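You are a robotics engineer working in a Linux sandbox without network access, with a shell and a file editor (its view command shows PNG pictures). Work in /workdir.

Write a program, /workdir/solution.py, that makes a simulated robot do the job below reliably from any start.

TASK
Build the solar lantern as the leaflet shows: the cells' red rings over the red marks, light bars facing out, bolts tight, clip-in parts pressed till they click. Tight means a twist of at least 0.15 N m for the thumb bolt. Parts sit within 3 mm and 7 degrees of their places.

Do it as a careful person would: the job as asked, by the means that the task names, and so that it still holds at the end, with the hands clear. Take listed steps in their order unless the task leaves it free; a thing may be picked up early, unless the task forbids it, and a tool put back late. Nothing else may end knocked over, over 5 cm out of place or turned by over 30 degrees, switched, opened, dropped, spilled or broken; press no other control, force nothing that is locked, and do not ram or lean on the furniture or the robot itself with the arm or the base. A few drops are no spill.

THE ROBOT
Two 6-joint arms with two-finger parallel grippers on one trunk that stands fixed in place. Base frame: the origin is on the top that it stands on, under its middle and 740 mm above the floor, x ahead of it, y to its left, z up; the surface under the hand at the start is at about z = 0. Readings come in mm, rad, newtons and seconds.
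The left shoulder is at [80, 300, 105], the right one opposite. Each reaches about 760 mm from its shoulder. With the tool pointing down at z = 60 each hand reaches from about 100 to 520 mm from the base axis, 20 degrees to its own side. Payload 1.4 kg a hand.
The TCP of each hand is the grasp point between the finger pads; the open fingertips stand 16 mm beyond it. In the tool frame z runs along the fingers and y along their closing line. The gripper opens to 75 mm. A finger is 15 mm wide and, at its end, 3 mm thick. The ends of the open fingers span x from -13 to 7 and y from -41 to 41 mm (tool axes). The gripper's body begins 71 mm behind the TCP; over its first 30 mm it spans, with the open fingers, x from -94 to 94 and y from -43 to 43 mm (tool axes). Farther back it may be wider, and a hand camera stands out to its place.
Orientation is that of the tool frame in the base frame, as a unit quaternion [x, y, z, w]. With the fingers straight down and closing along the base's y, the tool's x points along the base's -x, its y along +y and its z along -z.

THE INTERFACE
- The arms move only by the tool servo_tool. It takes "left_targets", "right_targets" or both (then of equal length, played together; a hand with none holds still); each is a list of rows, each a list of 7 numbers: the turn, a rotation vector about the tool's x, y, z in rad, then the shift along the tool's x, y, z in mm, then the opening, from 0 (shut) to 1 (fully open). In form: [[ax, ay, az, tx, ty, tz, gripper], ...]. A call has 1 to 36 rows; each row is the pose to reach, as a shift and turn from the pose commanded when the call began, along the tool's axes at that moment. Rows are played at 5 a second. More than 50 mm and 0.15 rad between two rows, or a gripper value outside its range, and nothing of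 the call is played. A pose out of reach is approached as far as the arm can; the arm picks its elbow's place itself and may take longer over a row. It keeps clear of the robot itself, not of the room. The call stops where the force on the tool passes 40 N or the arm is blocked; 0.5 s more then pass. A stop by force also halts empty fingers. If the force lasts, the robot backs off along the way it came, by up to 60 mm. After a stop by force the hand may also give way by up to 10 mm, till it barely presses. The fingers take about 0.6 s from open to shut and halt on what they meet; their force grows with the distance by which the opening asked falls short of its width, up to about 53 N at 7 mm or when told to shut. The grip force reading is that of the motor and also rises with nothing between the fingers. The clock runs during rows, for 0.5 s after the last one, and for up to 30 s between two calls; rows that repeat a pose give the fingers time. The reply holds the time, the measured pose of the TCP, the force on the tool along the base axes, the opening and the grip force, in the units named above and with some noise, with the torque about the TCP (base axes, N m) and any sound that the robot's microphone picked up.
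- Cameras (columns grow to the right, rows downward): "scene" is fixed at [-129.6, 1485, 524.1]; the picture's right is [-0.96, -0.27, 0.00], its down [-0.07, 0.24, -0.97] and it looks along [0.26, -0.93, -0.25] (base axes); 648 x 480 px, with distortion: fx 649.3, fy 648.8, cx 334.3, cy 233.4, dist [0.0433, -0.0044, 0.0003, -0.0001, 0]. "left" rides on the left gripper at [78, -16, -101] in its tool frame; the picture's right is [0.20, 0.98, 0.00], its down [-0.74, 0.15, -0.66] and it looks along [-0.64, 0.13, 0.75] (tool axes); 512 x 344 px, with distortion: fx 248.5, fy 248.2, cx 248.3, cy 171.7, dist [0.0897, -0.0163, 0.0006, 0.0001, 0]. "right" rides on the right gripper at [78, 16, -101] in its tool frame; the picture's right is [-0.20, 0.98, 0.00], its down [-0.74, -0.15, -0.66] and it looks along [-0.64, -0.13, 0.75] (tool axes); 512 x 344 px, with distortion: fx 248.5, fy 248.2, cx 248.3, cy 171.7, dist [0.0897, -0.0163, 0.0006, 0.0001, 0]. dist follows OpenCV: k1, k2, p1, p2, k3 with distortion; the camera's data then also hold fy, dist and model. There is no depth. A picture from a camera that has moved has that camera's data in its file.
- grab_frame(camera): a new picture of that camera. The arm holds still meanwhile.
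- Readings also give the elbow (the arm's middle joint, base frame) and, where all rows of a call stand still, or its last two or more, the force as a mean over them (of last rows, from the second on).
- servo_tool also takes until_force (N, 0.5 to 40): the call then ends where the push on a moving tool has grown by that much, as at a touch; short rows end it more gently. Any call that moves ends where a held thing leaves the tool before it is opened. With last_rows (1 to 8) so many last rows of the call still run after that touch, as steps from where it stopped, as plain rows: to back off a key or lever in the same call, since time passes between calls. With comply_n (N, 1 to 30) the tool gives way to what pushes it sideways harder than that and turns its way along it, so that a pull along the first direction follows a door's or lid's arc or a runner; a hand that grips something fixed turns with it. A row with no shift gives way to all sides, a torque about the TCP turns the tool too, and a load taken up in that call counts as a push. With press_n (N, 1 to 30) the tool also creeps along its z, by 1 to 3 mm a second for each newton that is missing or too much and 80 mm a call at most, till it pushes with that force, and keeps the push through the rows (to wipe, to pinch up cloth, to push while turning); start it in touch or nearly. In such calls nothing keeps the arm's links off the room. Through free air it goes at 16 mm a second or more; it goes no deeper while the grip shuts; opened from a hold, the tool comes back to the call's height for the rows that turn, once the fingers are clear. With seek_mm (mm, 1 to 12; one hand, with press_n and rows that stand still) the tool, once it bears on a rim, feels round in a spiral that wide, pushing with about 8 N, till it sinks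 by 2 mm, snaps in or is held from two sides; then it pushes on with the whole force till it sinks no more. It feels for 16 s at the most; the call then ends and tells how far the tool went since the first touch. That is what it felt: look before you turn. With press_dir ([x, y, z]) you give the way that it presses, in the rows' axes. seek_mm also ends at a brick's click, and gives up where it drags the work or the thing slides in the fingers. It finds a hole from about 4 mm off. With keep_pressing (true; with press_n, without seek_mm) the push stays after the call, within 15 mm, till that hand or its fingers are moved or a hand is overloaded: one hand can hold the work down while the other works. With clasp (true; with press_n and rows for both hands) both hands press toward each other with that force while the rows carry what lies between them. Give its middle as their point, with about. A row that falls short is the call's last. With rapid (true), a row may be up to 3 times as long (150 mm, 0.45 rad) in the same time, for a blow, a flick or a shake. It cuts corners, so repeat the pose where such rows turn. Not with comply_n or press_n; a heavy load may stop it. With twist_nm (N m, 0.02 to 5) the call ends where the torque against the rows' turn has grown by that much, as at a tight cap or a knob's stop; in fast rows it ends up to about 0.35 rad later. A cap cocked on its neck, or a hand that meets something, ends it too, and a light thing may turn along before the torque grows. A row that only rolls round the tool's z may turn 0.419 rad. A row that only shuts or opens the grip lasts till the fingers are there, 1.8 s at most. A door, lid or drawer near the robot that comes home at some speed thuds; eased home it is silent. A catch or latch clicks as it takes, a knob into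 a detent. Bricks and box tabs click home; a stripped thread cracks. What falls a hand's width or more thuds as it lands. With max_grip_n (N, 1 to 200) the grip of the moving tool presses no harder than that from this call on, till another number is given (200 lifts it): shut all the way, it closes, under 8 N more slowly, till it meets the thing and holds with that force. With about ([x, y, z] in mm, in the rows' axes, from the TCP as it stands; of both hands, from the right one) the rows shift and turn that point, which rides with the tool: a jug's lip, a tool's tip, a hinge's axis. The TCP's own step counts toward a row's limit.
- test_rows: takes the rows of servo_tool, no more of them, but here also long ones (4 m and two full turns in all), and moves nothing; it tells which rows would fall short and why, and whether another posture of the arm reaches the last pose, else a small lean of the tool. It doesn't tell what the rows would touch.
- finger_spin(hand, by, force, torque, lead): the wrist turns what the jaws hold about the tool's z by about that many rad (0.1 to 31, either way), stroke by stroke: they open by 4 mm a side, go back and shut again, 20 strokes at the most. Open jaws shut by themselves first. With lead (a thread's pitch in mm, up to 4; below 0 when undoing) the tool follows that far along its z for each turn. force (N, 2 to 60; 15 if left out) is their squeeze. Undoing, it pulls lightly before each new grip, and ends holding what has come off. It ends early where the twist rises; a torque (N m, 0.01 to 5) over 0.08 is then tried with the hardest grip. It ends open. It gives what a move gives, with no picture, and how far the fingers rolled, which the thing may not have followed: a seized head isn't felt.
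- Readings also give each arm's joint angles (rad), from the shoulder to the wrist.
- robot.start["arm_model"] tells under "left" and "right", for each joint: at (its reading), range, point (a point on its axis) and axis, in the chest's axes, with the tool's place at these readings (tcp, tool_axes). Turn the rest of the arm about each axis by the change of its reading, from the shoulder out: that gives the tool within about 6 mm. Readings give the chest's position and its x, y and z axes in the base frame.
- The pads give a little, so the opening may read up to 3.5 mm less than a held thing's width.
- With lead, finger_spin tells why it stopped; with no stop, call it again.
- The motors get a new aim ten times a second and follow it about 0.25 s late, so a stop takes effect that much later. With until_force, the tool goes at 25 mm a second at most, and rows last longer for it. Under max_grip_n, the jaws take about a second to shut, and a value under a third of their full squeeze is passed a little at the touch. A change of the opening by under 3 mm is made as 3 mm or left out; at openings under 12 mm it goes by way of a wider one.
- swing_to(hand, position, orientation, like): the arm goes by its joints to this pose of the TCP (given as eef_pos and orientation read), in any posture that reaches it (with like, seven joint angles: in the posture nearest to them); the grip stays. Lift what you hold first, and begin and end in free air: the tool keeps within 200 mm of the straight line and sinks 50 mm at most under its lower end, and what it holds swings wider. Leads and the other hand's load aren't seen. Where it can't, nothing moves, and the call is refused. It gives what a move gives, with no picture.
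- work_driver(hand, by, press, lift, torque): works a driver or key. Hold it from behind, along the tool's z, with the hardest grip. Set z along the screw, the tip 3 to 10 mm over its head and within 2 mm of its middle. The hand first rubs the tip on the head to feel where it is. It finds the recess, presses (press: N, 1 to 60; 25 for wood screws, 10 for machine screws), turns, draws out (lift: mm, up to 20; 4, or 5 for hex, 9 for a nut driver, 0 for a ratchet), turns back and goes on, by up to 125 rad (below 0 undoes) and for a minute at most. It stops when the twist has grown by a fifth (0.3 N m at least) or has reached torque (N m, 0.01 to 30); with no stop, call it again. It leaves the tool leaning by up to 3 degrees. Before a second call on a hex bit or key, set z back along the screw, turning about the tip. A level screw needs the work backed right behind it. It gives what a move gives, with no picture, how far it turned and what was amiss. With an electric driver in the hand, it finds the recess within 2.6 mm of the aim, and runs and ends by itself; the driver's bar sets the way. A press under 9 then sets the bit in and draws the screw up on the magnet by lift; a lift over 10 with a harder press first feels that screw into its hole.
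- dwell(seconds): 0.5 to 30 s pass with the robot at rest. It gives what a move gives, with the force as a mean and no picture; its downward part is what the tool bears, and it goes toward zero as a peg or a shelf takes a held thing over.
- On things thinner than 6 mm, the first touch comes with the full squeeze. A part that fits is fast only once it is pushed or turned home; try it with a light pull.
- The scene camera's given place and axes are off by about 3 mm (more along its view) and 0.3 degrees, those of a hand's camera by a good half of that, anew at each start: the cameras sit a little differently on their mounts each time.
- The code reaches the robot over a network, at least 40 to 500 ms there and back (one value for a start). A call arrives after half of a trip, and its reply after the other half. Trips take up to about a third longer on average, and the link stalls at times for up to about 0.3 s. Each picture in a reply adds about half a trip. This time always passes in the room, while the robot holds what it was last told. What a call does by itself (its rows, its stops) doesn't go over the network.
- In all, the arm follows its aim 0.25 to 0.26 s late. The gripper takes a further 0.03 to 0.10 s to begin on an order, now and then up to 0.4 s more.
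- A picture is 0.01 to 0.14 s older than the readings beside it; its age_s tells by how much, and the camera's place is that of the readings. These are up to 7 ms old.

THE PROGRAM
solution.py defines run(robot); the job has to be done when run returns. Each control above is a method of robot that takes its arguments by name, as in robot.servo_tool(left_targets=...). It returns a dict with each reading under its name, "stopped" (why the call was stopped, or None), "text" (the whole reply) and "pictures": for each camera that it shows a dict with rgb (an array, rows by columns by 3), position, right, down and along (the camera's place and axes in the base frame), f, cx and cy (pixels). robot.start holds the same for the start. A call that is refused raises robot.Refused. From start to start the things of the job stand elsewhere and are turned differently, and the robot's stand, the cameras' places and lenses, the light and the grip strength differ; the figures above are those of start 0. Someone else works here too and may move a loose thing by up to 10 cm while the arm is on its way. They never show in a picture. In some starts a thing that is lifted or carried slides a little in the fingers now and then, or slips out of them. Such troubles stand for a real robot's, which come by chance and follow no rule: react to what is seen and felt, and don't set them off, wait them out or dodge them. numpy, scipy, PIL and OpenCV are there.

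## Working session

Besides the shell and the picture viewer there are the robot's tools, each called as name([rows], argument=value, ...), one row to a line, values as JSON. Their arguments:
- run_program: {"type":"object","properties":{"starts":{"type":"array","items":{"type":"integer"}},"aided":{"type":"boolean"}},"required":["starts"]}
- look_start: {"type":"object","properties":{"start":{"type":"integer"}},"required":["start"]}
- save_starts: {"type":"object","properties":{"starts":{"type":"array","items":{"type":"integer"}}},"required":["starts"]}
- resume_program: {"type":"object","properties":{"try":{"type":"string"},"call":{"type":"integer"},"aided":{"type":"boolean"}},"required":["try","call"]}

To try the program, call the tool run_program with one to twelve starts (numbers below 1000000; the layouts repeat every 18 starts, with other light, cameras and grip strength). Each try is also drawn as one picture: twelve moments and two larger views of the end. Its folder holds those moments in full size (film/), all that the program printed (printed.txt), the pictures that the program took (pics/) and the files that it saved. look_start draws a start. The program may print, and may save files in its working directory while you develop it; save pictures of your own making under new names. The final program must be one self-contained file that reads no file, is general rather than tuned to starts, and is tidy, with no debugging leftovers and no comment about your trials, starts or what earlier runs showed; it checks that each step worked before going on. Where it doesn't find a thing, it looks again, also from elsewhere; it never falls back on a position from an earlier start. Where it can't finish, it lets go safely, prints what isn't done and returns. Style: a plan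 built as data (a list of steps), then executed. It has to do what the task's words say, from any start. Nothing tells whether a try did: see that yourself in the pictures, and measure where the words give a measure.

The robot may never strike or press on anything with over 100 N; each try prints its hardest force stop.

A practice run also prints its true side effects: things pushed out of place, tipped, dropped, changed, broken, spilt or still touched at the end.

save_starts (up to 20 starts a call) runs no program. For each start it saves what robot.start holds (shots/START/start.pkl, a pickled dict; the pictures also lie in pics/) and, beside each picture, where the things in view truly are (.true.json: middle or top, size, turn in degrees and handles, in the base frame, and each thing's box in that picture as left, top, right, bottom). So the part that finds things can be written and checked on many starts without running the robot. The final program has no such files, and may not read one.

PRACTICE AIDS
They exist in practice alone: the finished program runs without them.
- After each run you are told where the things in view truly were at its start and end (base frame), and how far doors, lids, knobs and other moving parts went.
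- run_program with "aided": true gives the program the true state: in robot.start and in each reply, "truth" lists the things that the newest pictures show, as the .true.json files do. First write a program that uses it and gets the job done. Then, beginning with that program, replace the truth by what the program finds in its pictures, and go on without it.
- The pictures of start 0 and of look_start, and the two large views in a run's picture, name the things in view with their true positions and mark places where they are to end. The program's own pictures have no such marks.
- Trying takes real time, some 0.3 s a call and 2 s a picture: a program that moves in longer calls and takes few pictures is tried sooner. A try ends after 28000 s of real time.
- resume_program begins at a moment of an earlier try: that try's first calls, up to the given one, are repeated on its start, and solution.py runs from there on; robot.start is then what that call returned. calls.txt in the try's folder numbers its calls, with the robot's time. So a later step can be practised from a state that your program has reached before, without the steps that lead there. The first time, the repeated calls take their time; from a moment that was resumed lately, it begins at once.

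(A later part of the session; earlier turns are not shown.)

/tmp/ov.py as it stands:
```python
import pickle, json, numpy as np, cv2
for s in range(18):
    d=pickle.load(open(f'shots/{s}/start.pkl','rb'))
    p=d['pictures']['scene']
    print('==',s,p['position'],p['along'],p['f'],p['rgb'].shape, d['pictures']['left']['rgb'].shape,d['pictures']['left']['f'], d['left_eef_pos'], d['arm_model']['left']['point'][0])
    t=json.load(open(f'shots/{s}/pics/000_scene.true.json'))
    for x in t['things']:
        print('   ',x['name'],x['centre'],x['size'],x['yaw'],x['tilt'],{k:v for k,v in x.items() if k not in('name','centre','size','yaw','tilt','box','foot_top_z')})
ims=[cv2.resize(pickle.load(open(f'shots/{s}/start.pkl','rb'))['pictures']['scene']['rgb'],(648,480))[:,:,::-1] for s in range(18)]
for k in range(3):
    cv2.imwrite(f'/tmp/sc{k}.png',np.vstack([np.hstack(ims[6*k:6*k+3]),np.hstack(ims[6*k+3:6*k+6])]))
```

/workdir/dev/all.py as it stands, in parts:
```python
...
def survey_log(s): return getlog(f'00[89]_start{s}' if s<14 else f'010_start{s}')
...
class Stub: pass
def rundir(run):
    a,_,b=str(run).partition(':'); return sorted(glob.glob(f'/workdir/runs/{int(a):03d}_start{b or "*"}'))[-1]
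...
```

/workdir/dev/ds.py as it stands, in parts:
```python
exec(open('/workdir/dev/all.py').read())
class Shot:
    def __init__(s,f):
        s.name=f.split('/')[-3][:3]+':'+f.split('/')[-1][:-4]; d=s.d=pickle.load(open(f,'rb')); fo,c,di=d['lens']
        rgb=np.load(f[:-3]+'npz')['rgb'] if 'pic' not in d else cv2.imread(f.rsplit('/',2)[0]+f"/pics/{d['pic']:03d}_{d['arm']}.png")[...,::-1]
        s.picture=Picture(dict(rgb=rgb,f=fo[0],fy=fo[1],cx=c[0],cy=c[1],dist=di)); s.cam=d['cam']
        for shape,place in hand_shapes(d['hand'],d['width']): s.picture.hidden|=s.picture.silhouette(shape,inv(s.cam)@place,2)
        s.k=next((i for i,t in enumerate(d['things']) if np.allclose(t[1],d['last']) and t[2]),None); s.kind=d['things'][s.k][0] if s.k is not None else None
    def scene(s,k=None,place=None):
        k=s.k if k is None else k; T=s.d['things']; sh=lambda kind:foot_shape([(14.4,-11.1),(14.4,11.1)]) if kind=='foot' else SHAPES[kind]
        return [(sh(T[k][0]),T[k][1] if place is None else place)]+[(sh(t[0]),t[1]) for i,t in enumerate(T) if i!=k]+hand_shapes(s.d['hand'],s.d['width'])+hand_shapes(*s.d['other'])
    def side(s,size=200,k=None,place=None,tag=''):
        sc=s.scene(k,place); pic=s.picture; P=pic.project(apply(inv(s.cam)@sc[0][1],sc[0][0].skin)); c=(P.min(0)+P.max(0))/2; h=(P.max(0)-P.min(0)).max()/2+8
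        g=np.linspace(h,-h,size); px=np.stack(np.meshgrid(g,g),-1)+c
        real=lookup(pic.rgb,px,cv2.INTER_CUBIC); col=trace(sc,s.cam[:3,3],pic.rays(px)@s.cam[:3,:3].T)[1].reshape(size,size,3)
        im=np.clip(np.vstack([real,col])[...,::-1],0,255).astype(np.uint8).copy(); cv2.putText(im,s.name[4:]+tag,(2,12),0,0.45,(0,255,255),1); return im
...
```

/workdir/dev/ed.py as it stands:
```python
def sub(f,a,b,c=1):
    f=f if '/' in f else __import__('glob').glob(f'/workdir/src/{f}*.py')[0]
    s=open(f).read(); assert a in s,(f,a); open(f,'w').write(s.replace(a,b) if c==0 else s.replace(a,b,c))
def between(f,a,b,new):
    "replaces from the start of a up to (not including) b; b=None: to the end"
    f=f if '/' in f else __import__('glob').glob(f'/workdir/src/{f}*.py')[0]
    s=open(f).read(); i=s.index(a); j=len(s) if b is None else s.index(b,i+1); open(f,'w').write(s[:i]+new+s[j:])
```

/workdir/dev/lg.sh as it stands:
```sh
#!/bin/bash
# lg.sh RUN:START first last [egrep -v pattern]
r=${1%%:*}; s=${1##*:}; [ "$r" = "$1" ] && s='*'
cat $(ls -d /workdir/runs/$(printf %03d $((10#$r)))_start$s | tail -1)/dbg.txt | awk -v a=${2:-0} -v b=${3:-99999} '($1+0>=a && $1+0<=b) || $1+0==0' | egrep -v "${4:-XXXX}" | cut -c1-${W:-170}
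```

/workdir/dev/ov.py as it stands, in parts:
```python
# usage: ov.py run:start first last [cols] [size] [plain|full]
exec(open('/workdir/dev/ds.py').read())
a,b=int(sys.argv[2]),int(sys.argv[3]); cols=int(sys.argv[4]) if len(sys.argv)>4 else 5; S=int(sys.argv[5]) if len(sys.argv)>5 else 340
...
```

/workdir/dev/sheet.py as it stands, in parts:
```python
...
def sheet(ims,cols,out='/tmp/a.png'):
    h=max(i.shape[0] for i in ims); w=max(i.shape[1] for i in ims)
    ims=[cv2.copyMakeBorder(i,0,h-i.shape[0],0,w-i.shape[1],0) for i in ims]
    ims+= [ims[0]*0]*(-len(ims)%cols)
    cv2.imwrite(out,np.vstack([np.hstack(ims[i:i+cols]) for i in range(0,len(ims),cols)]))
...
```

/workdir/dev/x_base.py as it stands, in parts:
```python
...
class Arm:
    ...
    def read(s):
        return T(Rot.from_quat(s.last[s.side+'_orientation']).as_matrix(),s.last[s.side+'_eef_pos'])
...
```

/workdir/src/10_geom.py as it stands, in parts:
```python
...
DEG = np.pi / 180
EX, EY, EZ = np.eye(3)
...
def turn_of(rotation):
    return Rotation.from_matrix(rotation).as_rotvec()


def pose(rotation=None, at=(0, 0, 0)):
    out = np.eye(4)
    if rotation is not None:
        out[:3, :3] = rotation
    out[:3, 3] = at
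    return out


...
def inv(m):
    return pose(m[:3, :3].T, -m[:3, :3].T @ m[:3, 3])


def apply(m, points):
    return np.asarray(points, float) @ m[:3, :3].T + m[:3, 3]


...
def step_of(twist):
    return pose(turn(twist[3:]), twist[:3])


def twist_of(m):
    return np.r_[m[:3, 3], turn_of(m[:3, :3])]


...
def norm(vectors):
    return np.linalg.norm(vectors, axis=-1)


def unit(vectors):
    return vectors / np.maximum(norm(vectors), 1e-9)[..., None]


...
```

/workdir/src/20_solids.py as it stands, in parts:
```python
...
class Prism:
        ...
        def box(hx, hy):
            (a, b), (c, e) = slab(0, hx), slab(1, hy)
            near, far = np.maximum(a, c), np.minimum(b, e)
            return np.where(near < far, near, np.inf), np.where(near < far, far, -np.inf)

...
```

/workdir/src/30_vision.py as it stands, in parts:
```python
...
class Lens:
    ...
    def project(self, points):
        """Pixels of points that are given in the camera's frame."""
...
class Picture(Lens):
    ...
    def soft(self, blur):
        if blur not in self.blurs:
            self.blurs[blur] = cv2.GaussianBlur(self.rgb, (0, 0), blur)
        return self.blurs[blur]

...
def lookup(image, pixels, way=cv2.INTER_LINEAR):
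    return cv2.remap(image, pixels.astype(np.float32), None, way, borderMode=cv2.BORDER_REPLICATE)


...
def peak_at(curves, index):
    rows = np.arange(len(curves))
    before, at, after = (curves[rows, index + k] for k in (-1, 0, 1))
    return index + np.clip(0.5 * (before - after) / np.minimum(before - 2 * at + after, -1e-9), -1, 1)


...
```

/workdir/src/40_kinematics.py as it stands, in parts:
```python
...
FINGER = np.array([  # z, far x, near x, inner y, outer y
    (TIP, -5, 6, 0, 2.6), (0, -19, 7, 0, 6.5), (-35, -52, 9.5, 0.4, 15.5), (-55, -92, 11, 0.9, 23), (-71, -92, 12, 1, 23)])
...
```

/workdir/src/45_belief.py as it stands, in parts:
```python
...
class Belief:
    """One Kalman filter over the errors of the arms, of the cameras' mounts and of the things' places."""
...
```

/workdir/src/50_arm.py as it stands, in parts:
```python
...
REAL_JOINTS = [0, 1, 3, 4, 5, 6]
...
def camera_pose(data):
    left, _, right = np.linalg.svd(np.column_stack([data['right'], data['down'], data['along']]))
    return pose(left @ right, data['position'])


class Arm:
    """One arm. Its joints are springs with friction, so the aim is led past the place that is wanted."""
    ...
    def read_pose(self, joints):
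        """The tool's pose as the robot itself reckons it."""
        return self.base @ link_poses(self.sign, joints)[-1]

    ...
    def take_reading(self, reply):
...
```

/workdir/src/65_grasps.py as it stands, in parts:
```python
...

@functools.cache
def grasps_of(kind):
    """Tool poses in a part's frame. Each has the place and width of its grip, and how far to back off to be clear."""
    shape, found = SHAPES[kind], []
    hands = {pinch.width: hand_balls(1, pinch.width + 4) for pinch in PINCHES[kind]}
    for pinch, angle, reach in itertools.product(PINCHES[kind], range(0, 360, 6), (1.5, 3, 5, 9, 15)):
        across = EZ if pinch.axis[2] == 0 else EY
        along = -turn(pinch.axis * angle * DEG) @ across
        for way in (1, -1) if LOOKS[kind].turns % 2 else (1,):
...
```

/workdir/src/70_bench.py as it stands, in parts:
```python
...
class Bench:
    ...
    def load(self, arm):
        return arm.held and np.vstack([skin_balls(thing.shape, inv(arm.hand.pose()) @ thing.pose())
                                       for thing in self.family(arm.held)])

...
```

```bash
cd /workdir; python3 - <<'E'
exec(open('/workdir/dev/ed.py').read())
f='/workdir/dev/ds.py'
sub(f,"""cv2.imread(f.rsplit('/',2)[0]+f"/pics/{d['pic']:03d}_{d['arm']}.png")""","cv2.imread(picmap(f.rsplit('/',2)[0])[d['pic']])")
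sub(f,"class Shot:","""@functools.cache
def picmap(d):
    calls=[c[0] for c in pickle.load(open(d+'/log.pkl','rb')) if c[1]=='grab_frame']
    files=sorted((f for f in glob.glob(d+'/pics/*.png') if not f.split('/')[-1].startswith('000')),key=lambda f:int(f.split('/')[-1].split('_')[0]))
    return dict(zip(calls[::-1],files[::-1]))
def rawpics(run,a,b): return [(n,cv2.imread(f)[::-1,::-1].copy()) for n,f in sorted(picmap(rundir(run)).items()) if a<=n<=b]
def calls(run,a,b): return [c for c in pickle.load(open(rundir(run)+'/log.pkl','rb')) if a<=c[0]<=b]
class Shot:""")
E
cat > dev/raw.py <<'E'
exec(open('/workdir/dev/ds.py').read())
ims=[]
for n,im in rawpics(sys.argv[1],int(sys.argv[2]),int(sys.argv[3])):
    z=float(sys.argv[5]) if len(sys.argv)>5 else 1; im=cv2.resize((255*(im/255)**(1/1.3)).astype(np.uint8),None,fx=z,fy=z,interpolation=cv2.INTER_CUBIC); cv2.putText(im,str(n),(4,14),0,0.5,(0,255,255),1); ims.append(im)
sheet(ims,int(sys.argv[4]) if len(sys.argv)>4 else 3)
E
cat > dev/cl.py <<'E'
exec(open('/workdir/dev/ds.py').read())
for n,name,kw,r in calls(sys.argv[1],int(sys.argv[2]),int(sys.argv[3])):
    s='left' if 'left_targets' in kw or kw.get('hand')=='left' or kw.get('camera')=='left' else 'right'
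    T=kw.get(s+'_targets')
    print(n,name[:5],s[0],len(T) if T else '',f'o{T[-1][6]*75:.0f}' if T else '',{k:v for k,v in kw.items() if k in('max_grip_n','twist_nm')} or '',r.get(s+'_eef_pos'),'w',r.get(s+'_gripper_width'),'g',r.get(s+'_grip_force'),r.get(s+'_mean force') or r.get(s+'_contact_force'),r.get('stopped') or '')
E
rm /tmp/a.png; dev/lg.sh 22:6 111 134; python3 dev/cl.py 22:6 110 150;  python3 dev/ov.py 22:6 110 160 4 380
```

```text
111 see r tray 0.75 [-0.5 -1.2 -0.3 0.  0. -0.2]; board 0.64
120 SETBACK the fingers missed the board
120 STATE recover t=293 cpu=65
120 LOCATE board [263.1 91.7 37.2] true [265.0, 93.0, 37.0] yaw -90.0 tilt 0 (belief [263.1 91.7 37.2] -90) on foot [-98.6 -132.8  37. ]
122 find board True true [265.0, 93.0, 37.0] yaw -90.0 tilt 0 (belief [263.5 91.5 37.4] -89) on foot [-98.6 -132.8  37. ]
122 take board right c7.8 w13 | lean 1 x0 o31 c1.1 | lean 0 x0 o19 c3.3 true [265.0, 93.0, 37.0] yaw -90.0 tilt 0 (belief [263.5 91.5 37.4] -89) on foot [-98.6 -132.8  37
124 see r tray 0.72 [1.3 2. -0.1 0. -0. -0.3]; board 0.65
133 SETBACK the fingers missed the board
133 STATE recover t=304 cpu=66
133 LOCATE board [265.  90.2 37.3] true [265.0, 92.0, 37.0] yaw -89.0 tilt 0 (belief [265.  90.2 37.3] -89) on foot [-97.7 -132.3  37. ]
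110 servo r 10 o31  [262.3, 92.1, 85.4] w 30.9 g 0.1 [-0.9, -3.3, -1.0] 
111 grab_ r    None w None g None None 
112 servo r 3 o31  [262.0, 91.8, 76.0] w 30.9 g 0.1 [0.6, 0.3, 1.0] 
113 servo r 6 o31  [261.1, 94.0, 46.0] w 30.9 g 0.0 [0.5, -0.1, 1.1] 
114 servo r 2 o31  [260.3, 92.0, 42.2] w 30.9 g 0.0 [-0.2, -1.7, 0.2] 
115 servo r 2 o31  [261.5, 92.1, 42.7] w 30.9 g 0.0 [-0.4, 1.1, 0.2] 
116 servo r 4 o31  [260.9, 94.3, 36.6] w 30.9 g 0.0 [-1.2, -2.1, -0.5] 
117 servo r 2 o31  [261.9, 92.0, 36.8] w 30.9 g 0.0 [0.5, 1.8, -0.6] 
118 servo r 4 o0 {'max_grip_n': 200} [262.0, 92.1, 37.0] w 20.8 g 50.7 [1.11, 2.9, 0.19] 
119 servo r 4 o31 {'max_grip_n': 200} [261.2, 90.7, 37.0] w 30.7 g 0.0 [-0.14, -0.3, -0.78] 
120 servo r 7 o31  [261.1, 92.4, 81.3] w 30.7 g 0.1 [-0.5, -0.5, -2.1] 
121 servo l 14 o0  [256.9, 219.4, 77.0] w 0.0 g 35.0 [0.4, -0.4, 0.4] 
122 grab_ l    None w None g None None 
123 servo r 3 o31  [262.7, 91.1, 82.3] w 30.7 g 0.0 [-2.5, -4.4, -1.6] 
124 grab_ r    None w None g None None 
125 servo r 3 o31  [263.8, 90.2, 75.7] w 30.7 g 0.0 [1.5, 3.9, 0.7] 
126 servo r 6 o31  [262.1, 92.7, 46.1] w 30.7 g 0.2 [0.6, -0.7, -0.1] 
127 servo r 2 o31  [263.8, 90.7, 42.1] w 30.7 g 0.2 [-0.1, 0.9, 1.2] 
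128 servo r 2 o31  [262.3, 89.9, 43.1] w 30.7 g 0.1 [0.5, -1.2, -1.9] 
129 servo r 4 o31  [264.6, 91.0, 36.7] w 30.7 g 0.1 [-1.0, -2.4, -0.6] 
130 servo r 2 o31  [262.6, 92.5, 36.1] w 30.7 g 0.1 [1.4, 1.1, -0.1] 
131 servo r 4 o0 {'max_grip_n': 200} [262.3, 92.7, 36.2] w 21.1 g 50.9 [1.27, 1.99, -0.07] 
132 servo r 4 o31 {'max_grip_n': 200} [262.4, 92.6, 36.2] w 30.9 g 0.0 [1.04, 2.59, 0.42] 
133 servo r 7 o31  [265.7, 91.2, 82.7] w 30.9 g 0.0 [-0.9, -0.5, -2.2] 
134 servo l 3 o0  [257.6, 218.9, 75.9] w 0.0 g 35.4 [-2.8, 0.6, -0.7] 
135 grab_ l    None w None g None None 
136 swing r    [265.3, 92.0, 82.8] w 30.9 g 0.1 [-0.6, -0.1, -0.1] 
137 servo r 3 o31  [263.5, 90.7, 82.2] w 30.9 g 0.1 [1.6, 2.1, -0.5] 
138 grab_ r    None w None g None None 
139 servo r 3 o31  [262.1, 91.5, 78.1] w 30.9 g 0.1 [1.7, 3.0, 1.4] 
140 servo r 6 o31  [261.4, 92.8, 43.4] w 30.9 g 0.1 [-0.6, -0.9, 1.3] 
141 servo r 2 o31  [261.0, 88.2, 43.4] w 30.9 g 0.2 [1.0, 0.4, -0.6] 
142 servo r 2 o31  [261.3, 89.1, 43.6] w 30.9 g 0.1 [0.0, 3.0, 1.1] 
143 servo r 4 o31  [260.4, 90.8, 38.1] w 30.9 g 0.1 [-0.7, -1.1, 0.7] 
144 servo r 2 o31  [263.6, 91.3, 39.3] w 30.9 g 0.1 [0.0, -0.2, -0.7] 
145 servo r 4 o0 {'max_grip_n': 200} [263.8, 91.7, 39.9] w 20.8 g 51.3 [-0.3, -1.1, -0.3] 
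146 servo r 4 o31 {'max_grip_n': 200} [264.6, 91.4, 39.9] w 30.7 g 0.0 [-0.8, -0.64, -1.2] 
147 servo r 7 o31  [261.7, 91.5, 85.2] w 30.7 g 0.1 [-0.8, -3.8, -2.3] 
148 servo l 3 o0  [259.2, 219.5, 76.8] w 0.0 g 35.5 [-1.0, -0.3, -1.0] 
149 grab_ l    None w None g None None 
150 servo r 3 o31  [265.5, 91.0, 82.9] w 30.7 g 0.1 [-2.4, -3.9, -0.4] 
```

View /tmp/a.png

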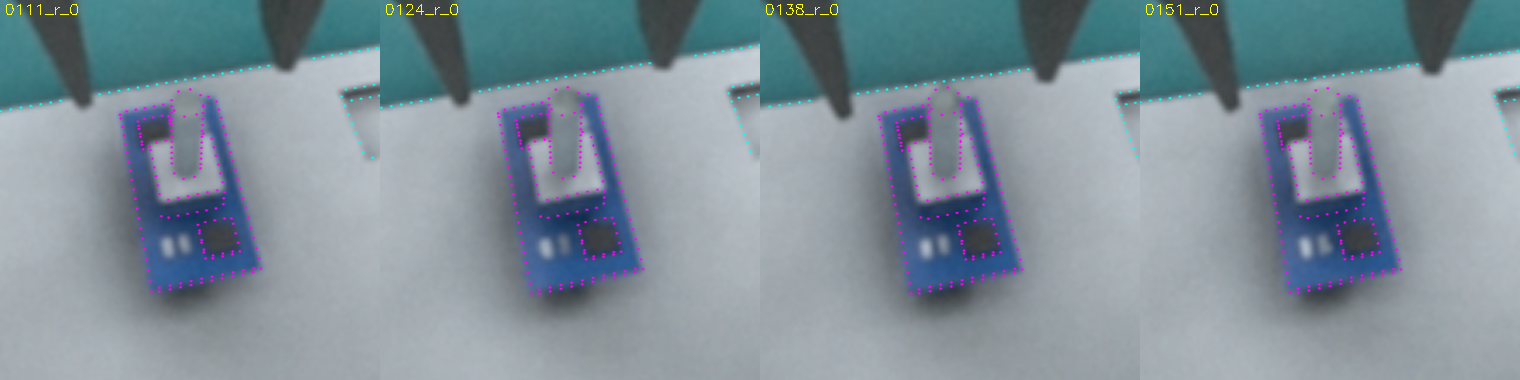

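```bash
cd /workdir; ls shots | tr '\n' ' '; cat > /tmp/t.py <<'E'
exec(open('/workdir/dev/ds.py').read())
ims=[]
for s in (0,6):
    log=survey_log(s); R=Stub(); R.start=log[0][2]; B=Belief()
    for side in('left','right'):
        a=Arm(R,B,side); d=R.start['pictures'][side]; pic=Picture(d); z=3; box=(130,120,400,344)
        im=cv2.resize((255*(pic.rgb[box[1]:box[3],box[0]:box[2],::-1]/255)**(1/1.6)).astype(np.uint8),None,fx=z,fy=z,interpolation=cv2.INTER_CUBIC)
        for sg in(-1,1):
            for zz,far,near,inn,out in FINGER:
                for x in(far,near):
                    for y in(inn,out):
                        q=(pic.project(apply(inv(a.mount),[x,sg*(37.5+y),zz]))-box[:2]+0.5)*z-0.5; cv2.circle(im,tuple(int(v) for v in q),2,(255,0,255) if x==near else (0,255,255),-1)
        ims.append(im); print(a.mount[:3,3],turn_of(a.mount[:3,:3])/DEG,pic.focal,pic.centre)
sheet(ims,2)
E
python3 /tmp/t.py
```

```text
0 1 10 11 12 13 14 15 16 17 2 3 4 5 6 7 8 9 [  78.02  -15.59 -101.15] [-34.38 -27.91  74.7 ] [248.5 248.2] [248.3 171.7]
[  77.11   16.47 -100.75] [-29.51 -36.2   96.8 ] [248.5 248.2] [248.3 171.7]
[  76.99  -15.6  -100.9 ] [-34.44 -27.97  74.68] [248.5 248.2] [248.3 171.7]
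[  76.94   15.53 -100.3 ] [-29.59 -36.23  96.82] [248.5 248.2] [248.3 171.7]
```

View /tmp/a.png

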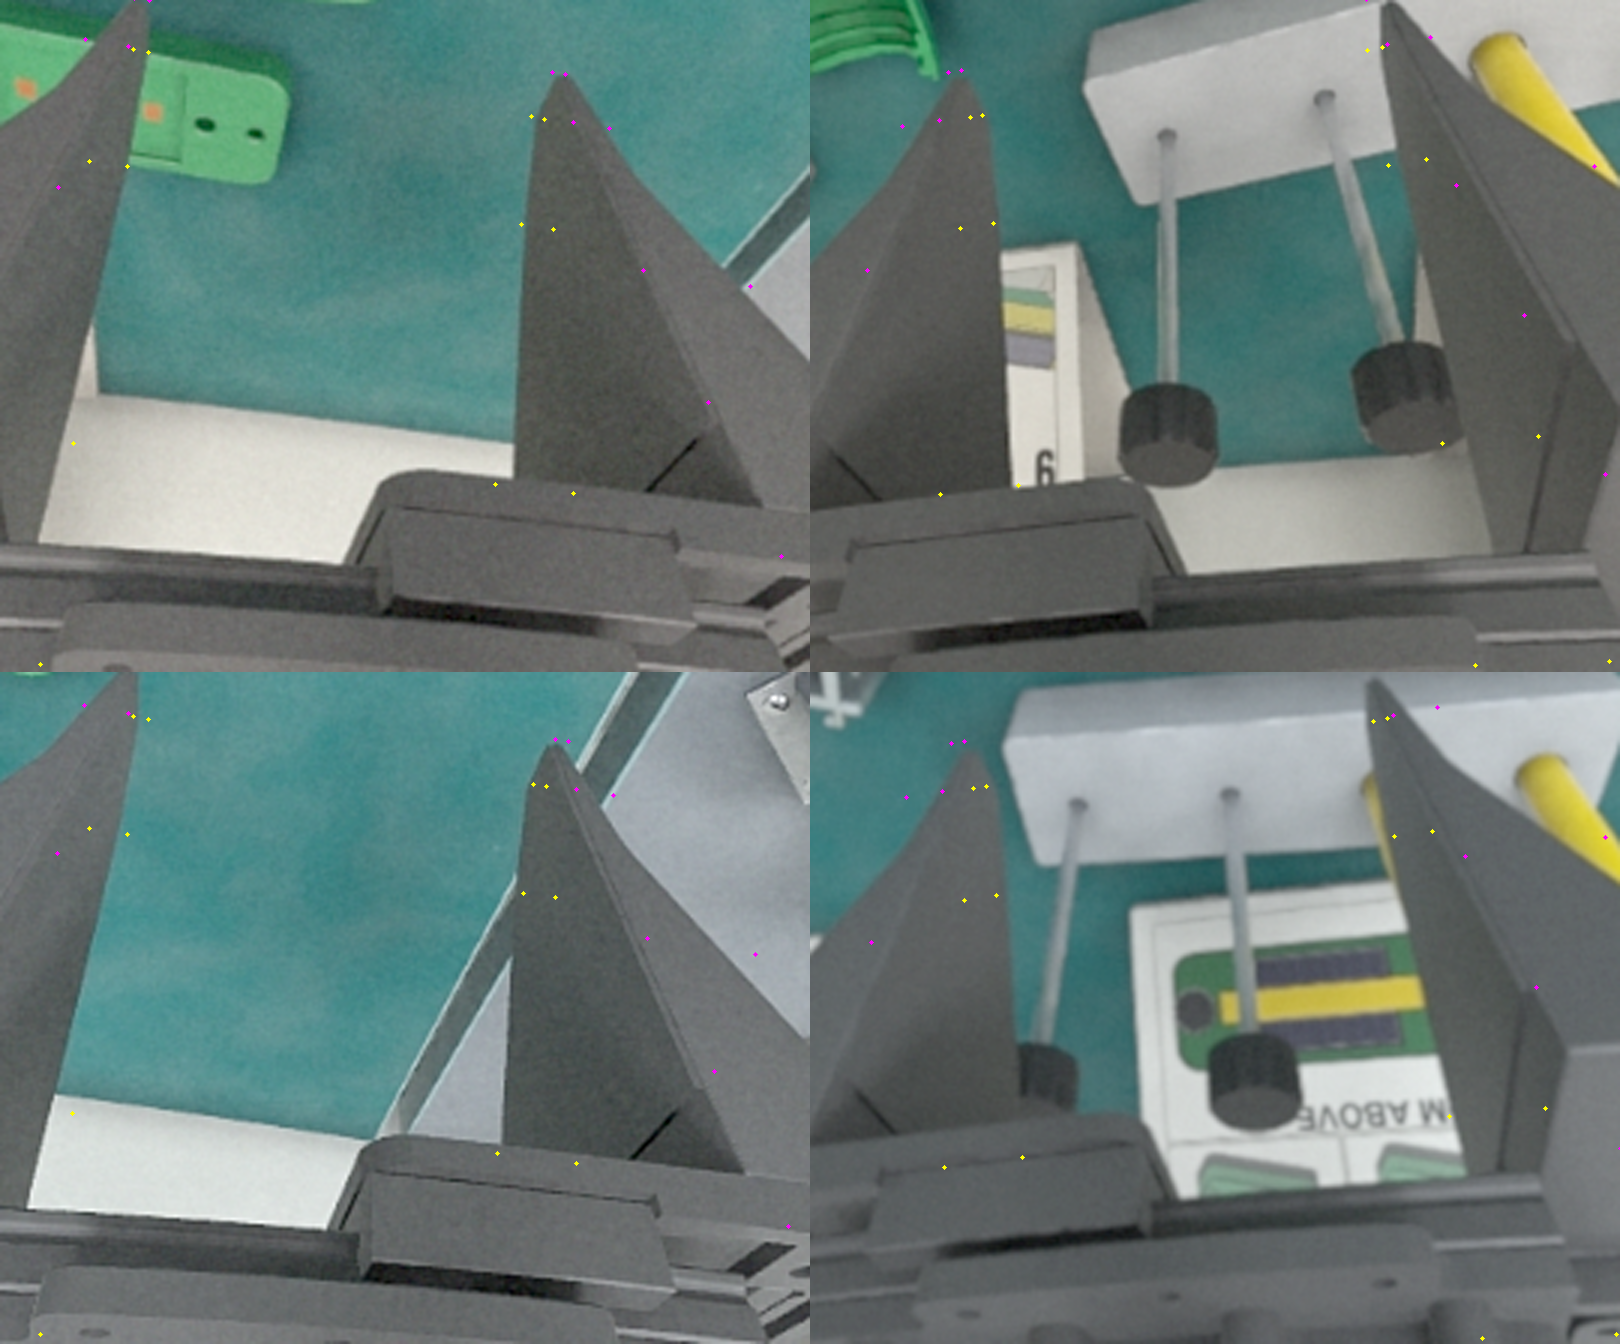

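```bash
cd /workdir; cat > /tmp/t.py <<'E'
exec(open('/workdir/dev/ds.py').read())
D=[]
for s in range(18):
    log=survey_log(s); R=Stub(); R.start=log[0][2]; B=Belief()
    for side in('left','right'):
        a=Arm(R,B,side); P=[r['pictures'][side] for n,k,r in log[1:] if n=='grab_frame' and k['camera']==side]
        w=[r[side+'_gripper_width'] for n,k,r in log[1:] if side+'_gripper_width' in r]
        D.append(dict(s=s,side=side,mount=a.mount,open=R.start['pictures'][side],shut=dict(P[0],rgb=np.median([p['rgb'] for p in P],0)),n=len(P),w=w[-1]))
pickle.dump(D,open('/tmp/fing.pkl','wb'))
print([(d['n'],d['w']) for d in D[:6]]); print(np.array([d['mount'][:3,3] for d in D[::2]]).std(0),np.array([d['mount'][:3,3] for d in D[::2]]).mean(0),np.array([d['mount'][:3,3] for d in D[1::2]]).mean(0))
ims=[]
for d in D[:2]+D[12:14]:
    pic=Picture(d['shut']); z=3; box=(120,120,390,344)
    im=cv2.resize((255*(pic.rgb[box[1]:box[3],box[0]:box[2],::-1]/255)**(1/1.6)).astype(np.uint8),None,fx=z,fy=z,interpolation=cv2.INTER_CUBIC)
    for sg in(-1,1):
        for zz,far,near,inn,out in FINGER:
            for x in(far,near):
                for y in(inn,out):
                    q=(pic.project(apply(inv(d['mount']),[x,sg*y,zz]))-box[:2]+0.5)*z-0.5; cv2.circle(im,tuple(int(v) for v in q),2,(255,0,255) if x==near else (0,255,255),-1)
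    ims.append(im)
sheet(ims,2)
E
python3 /tmp/t.py
```

```text
[(7, 0.0), (7, 0.0), (7, 0.0), (7, 0.0), (7, 0.0), (7, 0.0)]
[0.64 0.63 0.1 ] [  77.72  -16.07 -101.07] [  77.63   16.12 -100.6 ]
```

View /tmp/a.png

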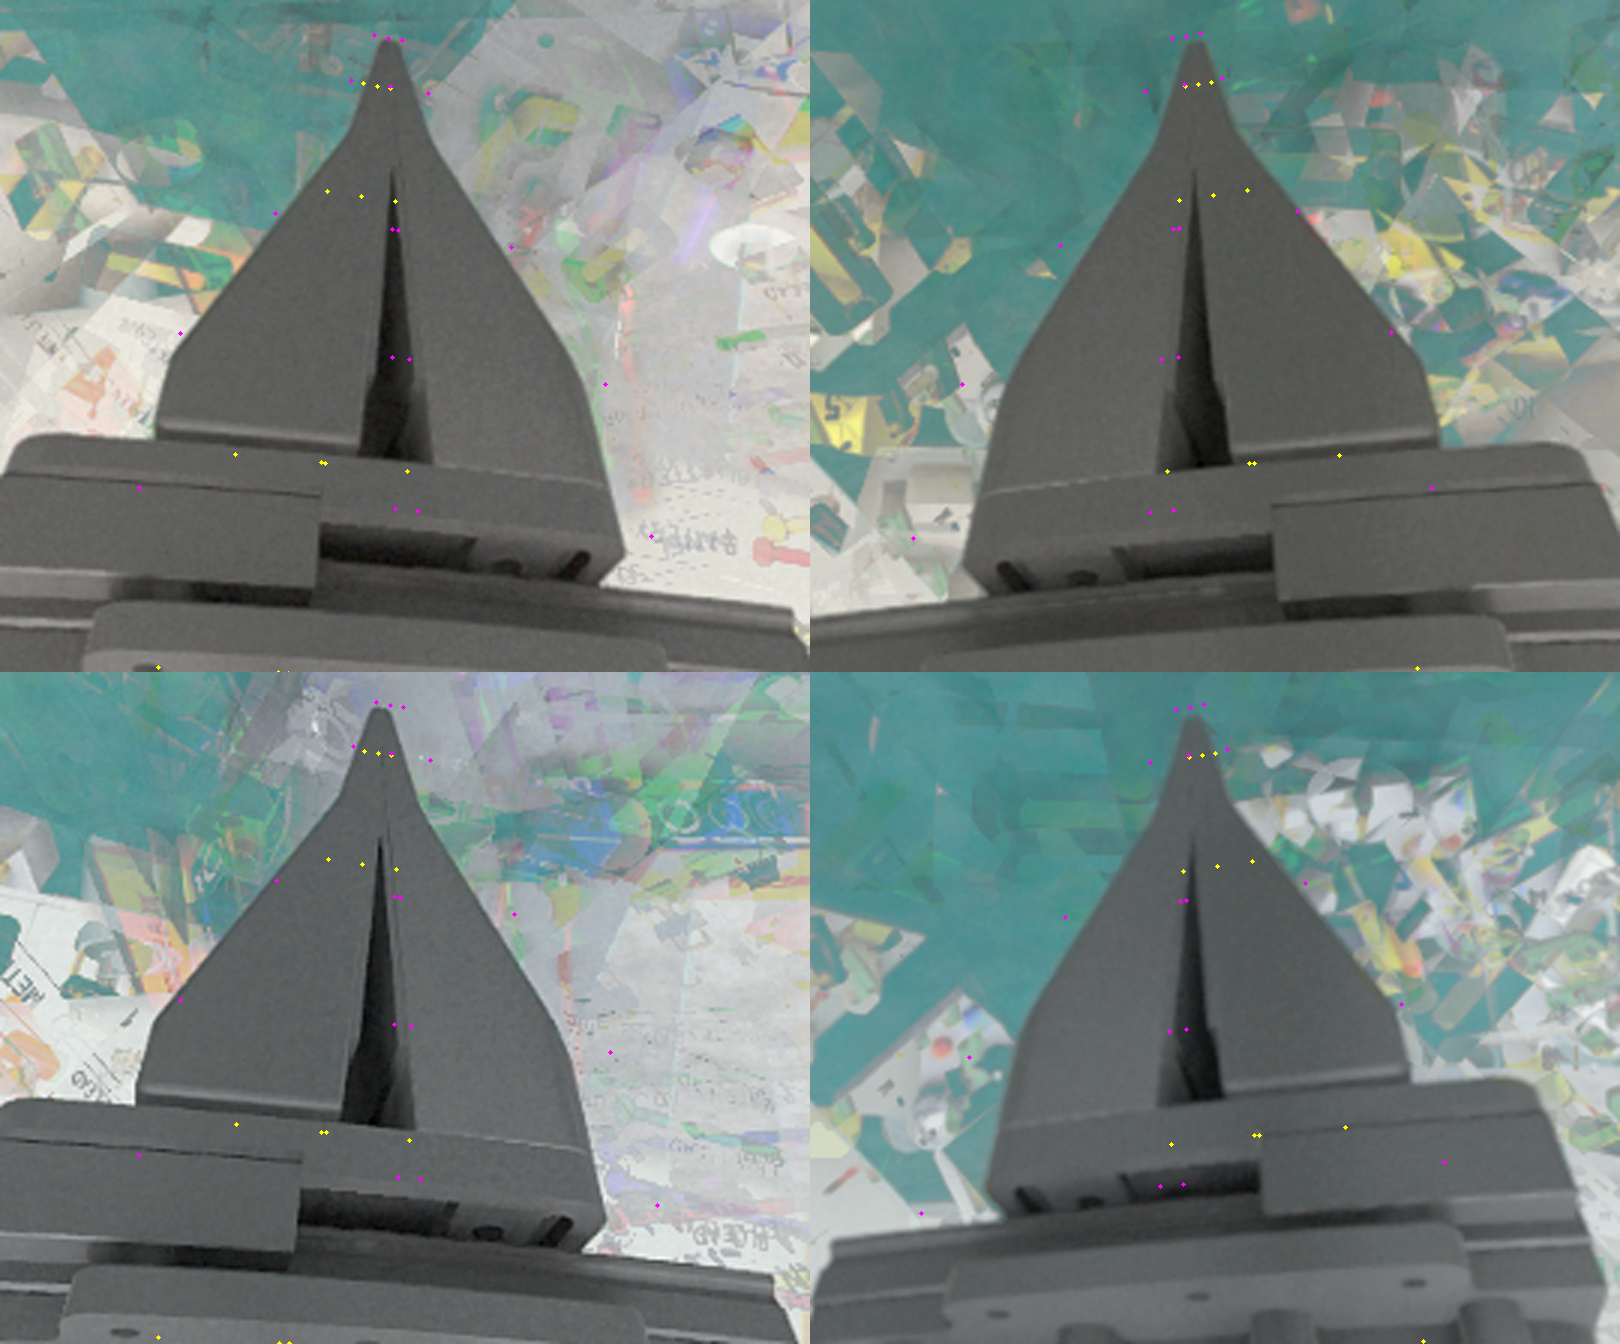

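```bash
cd /workdir; cat > /tmp/t.py <<'E'
exec(open('/workdir/dev/ds.py').read())
from scipy.optimize import least_squares
D=[]
for s in range(18):
    log=survey_log(s); R=Stub(); R.start=log[0][2]; B=Belief(); A={k:Arm(R,B,k) for k in('left','right')}; P={k:[] for k in A}; M={k:[] for k in A}
    for n,k,r in log[1:]:
        if n=='grab_frame': c=k['camera']; P[c].append(r['pictures'][c]); M[c].append(twist_of(inv(A[c].read_pose(A[c].joints))@camera_pose(P[c][-1]))[:3])
        else: [a.take_reading(r) for a in A.values()]
    for side,a in A.items():
        if s<3: print(a.mount[:3,3],np.mean(M[side],0),np.std(M[side],0),R.start['chest position'])
        D.append(dict(s=s,side=side,mount=a.mount,pic=Picture(dict(P[side][0],rgb=np.mean([p['rgb'] for p in P[side]],0)))))
pickle.dump(D,open('/tmp/fing.pkl','wb'))
E
python3 /tmp/t.py
cat > /tmp/t2.py <<'E'
exec(open('/workdir/dev/ds.py').read())
from scipy.optimize import least_squares
D=pickle.load(open('/tmp/fing.pkl','rb'))
ZS=np.array([16,-11,-54,-66.])
def poly(p): return np.c_[p[:4],p[4:8],p[8:12]]
def pts(E):
    P=[];T=[]
    for sd in(1,-1):
        e=E*(1,sd,1)
        for a,b,n in zip(e,e[1:],(8,14,5)): P+=list(np.linspace(a,b,n+2)[1:-1]); T+=[b-a]*n
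    P+=[E[0]*(1,0,1)]*3; T+=[EY]*3
    return np.array(P),np.array(T)
def meas(pic,m,E,reach):
    P,T=pts(E); px=pic.project(apply(inv(m),P)); N=unit(pic.project(apply(inv(m),P+0.01*T))-px)[:,::-1]*(1,-1)
    off=np.arange(-reach,reach+.1,.5); prof=lookup(pic.soft(1.0),px[:,None]+off[:,None]*N[:,None],cv2.INTER_CUBIC)
    g=norm(np.gradient(prof,axis=1)); b=g[:,1:-1].argmax(1)+1
    return px+(off[0]+.5*peak_at(g,b))[:,None]*N,N
sd=np.array([1.6,1.6,2.5,.17*DEG,.17*DEG,.17*DEG])
p=np.r_[6,7.5,10.5,11.5, 1.6,6.5,21.3,21.5, ZS]; p0=p.copy(); X=np.zeros((len(D),6))
for it,reach in enumerate((14,8,4,3,3)):
    Ms=[meas(d['pic'],d['mount']@step_of(x*sd),poly(p),reach) for d,x in zip(D,X)]
    def res(v,split=False):
        P,_=pts(poly(v[:12])); X=v[12:].reshape(-1,6)
        r=[((d['pic'].project(apply(inv(d['mount']@step_of(x*sd)),P))-t)*N).sum(1) for d,x,(t,N) in zip(D,X,Ms)]
        if split: return np.array(r)
        r=np.concatenate(r); s=max(reach/6,.4); r=np.sign(r)*np.sqrt(np.log1p((r/s)**2))*s/0.5
        return np.r_[r,X.ravel(),(v[:12]-p0)/np.r_[[2]*8,1,4,4,.5]]
    v=least_squares(res,np.r_[p,X.ravel()],max_nfev=8).x; p,X=v[:12],v[12:].reshape(-1,6); r=res(v,True)
    print(poly(p).ravel(),np.median(np.abs(r)),(np.abs(r)>1).mean())
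print(np.median(r,0).round(1)); print((X*sd)[:,:3].std(0),X[:,3:].std(0),X[::2].mean(0),X[1::2].mean(0))
for d,x in zip(D,X): print(d['s'],d['side'][0],(x*sd)[:3],end='; ')
E
python3 /tmp/t2.py
```

```text
[  78.02  -15.59 -101.15] [  77.66  -15.5  -101.15] [0.46 0.34 0.21] [-0.0, -0.0, 104.9]
[  77.11   16.47 -100.75] [  77.57   16.32 -100.5 ] [0.58 0.48 0.18] [-0.0, -0.0, 104.9]
[  77.71  -15.02 -101.04] [  77.32  -15.55 -101.07] [0.72 0.34 0.15] [0.1, 0.0, 104.8]
[  76.7    16.18 -100.75] [  77.4    16.33 -100.25] [0.45 0.8  0.13] [0.1, 0.0, 104.8]
[  77.22  -16.6  -101.05] [  77.37  -16.57 -100.98] [0.48 0.46 0.17] [0.1, 0.0, 105.0]
[  78.18   15.33 -100.58] [  77.62   15.79 -100.73] [0.62 0.45 0.14] [0.1, 0.0, 105.0]
[  7.28   1.58  13.9    8.26   6.54 -14.58   7.16  22.92 -52.63   3.38  24.54 -65.5 ] 0.19424422161812982 0.07017543859649122
[  7.49   1.6   13.93   8.38   6.35 -14.13   7.06  22.88 -52.02   1.76  25.19 -65.8 ] 0.15276621122354017 0.05604288499025341
[  7.44   1.59  14.     8.14   6.41 -13.99   7.56  22.43 -51.64   2.15  25.18 -65.74] 0.11973974163320181 0.06725146198830409
[  7.5    1.6   13.92   8.07   6.4  -13.84   7.86  22.2  -51.47   1.58  25.55 -65.71] 0.10446782133631408 0.06286549707602339
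[  7.53   1.6   13.87   8.11   6.4  -13.94   7.99  22.11 -51.39   1.38  25.69 -65.67] 0.10584286845384484 0.06481481481481481
[-0.   0.  -0.   0.1  0.   0.   0.   0.   0.   0.  -0.   0.   0.   0.   0.   0.  -0.   0.  -0.1 -0.2 -0.   0.1 -1.  -0.6 -0.   0.9 -0.1 -0.  -0.  -0.  -0.  -0.  -0.
  0.1 -0.   0.  -0.   0.   0.1  0.  -0.  -0.   0.   0.1 -0.   0.   0.  -0.  -0.2  0.9  0.6 -0.  -1.3  0.   0.   0.   0. ]
[1.24 1.19 2.15] [0.35 0.37 0.43] [ 0.07  0.04  0.16 -0.    0.15  0.26] [-0.43 -0.19 -0.22  0.03  0.19  0.3 ]
0 l [ 0.12 -0.13  1.05]; 0 r [-2.01 -0.82  1.41]; 1 l [-1.32  0.18 -1.71]; 1 r [-1.99 -0.58 -2.62]; 2 l [ 1.05 -2.09 -1.78]; 2 r [-0.1   1.26  0.41]; 3 l [-1.35  0.12 -1.88]; 3 r [-1.49  1.21 -1.47]; 4 l [ 0.58 -1.14  1.76]; 4 r [-0.96  0.17  0.87]; 5 l [ 1.02 -0.42  2.94]; 5 r [-1.83  0.59  3.29]; 6 l [ 2.13 -0.29  0.22]; 6 r [-0.79 -0.61 -7.33]; 7 l [-0.67 -0.42 -2.29]; 7 r [-1.32 -3.51 -2.3 ]; 8 l [-0.9  -0.28 -1.96]; 8 r [-0.75 -0.02  0.1 ]; 9 l [-0.99  0.12 -1.37]; 9 r [ 0.34 -0.79 -0.75]; 10 l [0.48 0.73 3.58]; 10 r [ 0.76 -0.36  0.07]; 11 l [-0.38  1.41  1.98]; 11 r [-3.61 -3.02 -2.25]; 12 l [ 0.32 -0.15  1.26]; 12 r [-0.34 -0.48 -1.37]; 13 l [1.9  1.77 0.37]; 13 r [0.66 1.04 1.65]; 14 l [ 0.66  0.58 -0.14]; 14 r [-0.91 -2.08 -0.06]; 15 l [-1.93  1.81 -0.21]; 15 r [-0.26  0.85  0.88]; 16 l [0.6  0.13 4.42]; 16 r [0.51 1.3  0.09]; 17 l [ 0.72 -0.68  1.12]; 17 r [ 1.76  0.28 -0.29]; 
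```

```bash
cd /workdir; cat > /tmp/t.py <<'E'
exec(open('/workdir/dev/ds.py').read())
M={'left':[],'right':[]}; K={'left':[],'right':[]}; J={'left':[],'right':[]}
for s in range(18):
    S=pickle.load(open(f'/workdir/shots/{s}/start.pkl','rb')); R=Stub(); R.start=S; B=Belief()
    for side in M:
        told=pose(Rotation.from_quat(S[side+'_orientation']).as_matrix(),S[side+'_eef_pos']); a=Arm(R,B,side)
        M[side].append(twist_of(inv(told)@camera_pose(S['pictures'][side]))); K[side].append(twist_of(inv(told)@a.read_pose(a.joints)))
        J[side].append(np.array(S[side+'_joint angles'])[REAL_JOINTS]-a.joints)
for side in M:
    for X in(M,K): x=np.array(X[side])/(1,1,1,DEG,DEG,DEG); print(side,x.mean(0),x.std(0))
    print(np.std(J[side],0)*1000)
print(S['pictures']['left']['position'],S['pictures']['left']['right'],S['left_eef_pos'],S['left_orientation'],S['arm_model']['left']['at'],S['arm_model']['left']['tcp'],S['arm_model']['left']['tool_axes'])
# consecutive grab frames vs last reading in a real run
L=calls('22:0',0,600); pm=picmap(rundir('22:0')); last={}; out={'left':[],'right':[]}; R.start=pickle.load(open('/workdir/shots/0/start.pkl','rb')); A={k:Arm(R,B,k) for k in M}; o2={'left':[],'right':[]}
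for n,name,kw,r in L:
    if name=='grab_frame':
        c=kw['camera']; j=json.load(open(pm[n][:-3]+'json')); out[c].append(twist_of(inv(A[c].read_pose(A[c].joints))@camera_pose(j)))
    else:
        for c in A:
            if c+'_eef_pos' in r: A[c].take_reading(r); o2[c].append(twist_of(inv(pose(Rotation.from_quat(r[c+'_orientation']).as_matrix(),r[c+'_eef_pos']))@A[c].read_pose(np.array(r[c+'_joint angles'])[REAL_JOINTS])))
for c in out:
    for X in(out,o2): x=np.array(X[c])/(1,1,1,DEG,DEG,DEG); print(c,np.median(x,0),x.std(0))
E
python3 /tmp/t.py
```

```text
left [  77.74  -16.02 -101.07  -34.34  -27.96   74.71] [0.72 0.74 0.17 0.09 0.08 0.04]
left [ 0.03 -0.01  0.01  0.01  0.02  0.01] [0.1  0.12 0.11 0.06 0.05 0.04]
[0.5  0.5  0.57 0.62 0.52 0.42]
right [  77.7    16.22 -100.49  -29.51  -36.28   96.79] [0.67 0.62 0.17 0.1  0.08 0.05]
right [-0.    0.05  0.06  0.03 -0.02 -0.02] [0.11 0.09 0.09 0.06 0.03 0.03]
[0.61 0.64 0.58 0.6  0.49 0.66]
[320.7 280.4 228.5] [-0.2   0.98 -0.01] [397.9, 295.6, 127.5] [0.0, 1.0, -0.003, 0.001] [0.00873, 0.43127, 0.0, 1.28858, 1.4207, 1.56329, 0.0089] [397.8, 295.4, 22.5] [[-1.0, -0.0002, -0.0011], [-0.0002, 1.0, -0.0074], [0.0011, -0.0074, -1.0]]
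left [  77.79  -15.88 -101.09  -34.35  -27.94   74.68] [0.47 0.51 0.3  0.04 0.03 0.04]
left [ 0.04 -0.03  0.02  0.    0.   -0.  ] [0.23 0.24 0.23 0.07 0.07 0.06]
right [  77.36   15.92 -100.42  -29.54  -36.22   96.8 ] [0.42 0.47 0.19 0.04 0.05 0.04]
right [ 0.03  0.01  0.07 -0.   -0.01 -0.01] [0.26 0.27 0.25 0.07 0.06 0.06]
```

```bash
cd /workdir; cat > /tmp/t.py <<'E'
exec(open('/workdir/dev/ds.py').read())
for run,s in(('22:0',0),('22:1',1),('22:2',2)):
  R=Stub(); B=Belief(); L=calls(run,0,480); pm=picmap(rundir(run)); R.start=pickle.load(open(f'/workdir/shots/{s}/start.pkl','rb')); A={k:Arm(R,B,k) for k in('left','right')}; out={k:[] for k in A}; lastmove={}
  for n,name,kw,r in L:
    if name=='grab_frame':
        c=kw['camera']; j=json.load(open(pm[n][:-3]+'json')); T=A[c].read_pose(A[c].joints); nom=[77.7,16.1*A[c].sign,-100.8]
        out[c].append(np.r_[np.array(j['position'])-apply(T,nom),apply(inv(T),j['position'])-nom,T[:3,3],n-lastmove[c],A[c].joints])
    else:
        for c in A:
            if c+'_eef_pos' in r: A[c].take_reading(r)
            if c+'_targets' in kw or kw.get('hand')==c: lastmove[c]=n
  for c in out:
    x=np.array(out[c]); print(run,c,len(x),x[:,:6].mean(0),x[:,:6].std(0),'rest',x[x[:,9]>1,:6].std(0))
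    F=np.c_[x[:,6:9]/300,np.ones(len(x))]; w=np.linalg.lstsq(F,x[:,:3],rcond=None)[0]; print('   lin',w.T.ravel(),(x[:,:3]-F@w).std(0))
print(j)
E
python3 /tmp/t.py
```

```text
22:0 left 71 [-0.33  0.7   0.2   0.19  0.13 -0.29] [0.14 0.16 0.14 0.47 0.51 0.29] rest [0.12 0.18 0.15 0.39 0.59 0.31]
   lin [ 0.04  0.07  0.04 -0.42  0.14 -0.03  0.11  0.55 -0.12  0.05  0.05  0.29] [0.14 0.16 0.14]
22:0 right 57 [ 0.53  0.48 -0.19 -0.25 -0.13  0.34] [0.16 0.19 0.13 0.43 0.47 0.18] rest [0.16 0.18 0.14 0.33 0.34 0.19]
   lin [ 0.12 -0.08  0.13  0.34 -0.11 -0.14  0.3   0.44 -0.   -0.08 -0.06 -0.2 ] [0.15 0.17 0.13]
22:1 left 67 [ 0.08  1.1   0.21 -0.02  0.52 -0.28] [0.14 0.16 0.16 0.76 0.51 0.37] rest [0.15 0.16 0.14 0.7  0.49 0.29]
   lin [ 0.07  0.02  0.01 -0.02  0.09 -0.03 -0.01  1.   -0.03 -0.07 -0.1   0.3 ] [0.14 0.16 0.16]
22:1 right 51 [ 0.89  0.23 -0.29 -0.19 -0.18  0.51] [0.17 0.18 0.17 0.51 0.6  0.26] rest [0.13 0.15 0.15 0.52 0.37 0.18]
   lin [-0.02 -0.07  0.11  0.85 -0.11 -0.06 -0.01  0.34  0.09  0.06 -0.15 -0.33] [0.16 0.17 0.16]
22:2 left 55 [ 0.71 -0.59  0.22 -0.57 -0.21 -0.1 ] [0.17 0.17 0.22 0.44 0.56 0.35] rest [0.21 0.17 0.23 0.5  0.5  0.36]
   lin [-0.14  0.09 -0.21  0.88  0.09  0.05  0.24 -0.78 -0.1  -0.02  0.34  0.25] [0.16 0.16 0.21]
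22:2 right 64 [-0.35 -0.94 -0.28  0.08 -0.33 -0.17] [0.18 0.17 0.25 0.67 0.66 0.42] rest [0.16 0.14 0.07 0.59 0.72 0.28]
   lin [ 0.04 -0.02  0.17 -0.47 -0.05 -0.02 -0.12 -0.85  0.34 -0.08  0.19 -0.74] [0.18 0.17 0.23]
{'position': [418.5, -207.6, 209.8], 'right': [0.9706, -0.2233, -0.0899], 'down': [-0.2014, -0.9579, 0.2046], 'along': [-0.1319, -0.1805, -0.9747], 'f': 248.5, 'cx': 248.3, 'cy': 171.7, 'fy': 248.2, 'dist': [0.0897, -0.0163, 0.0006, 0.0001, 0], 'model': 'radial', 'age_s': 0.088}
```

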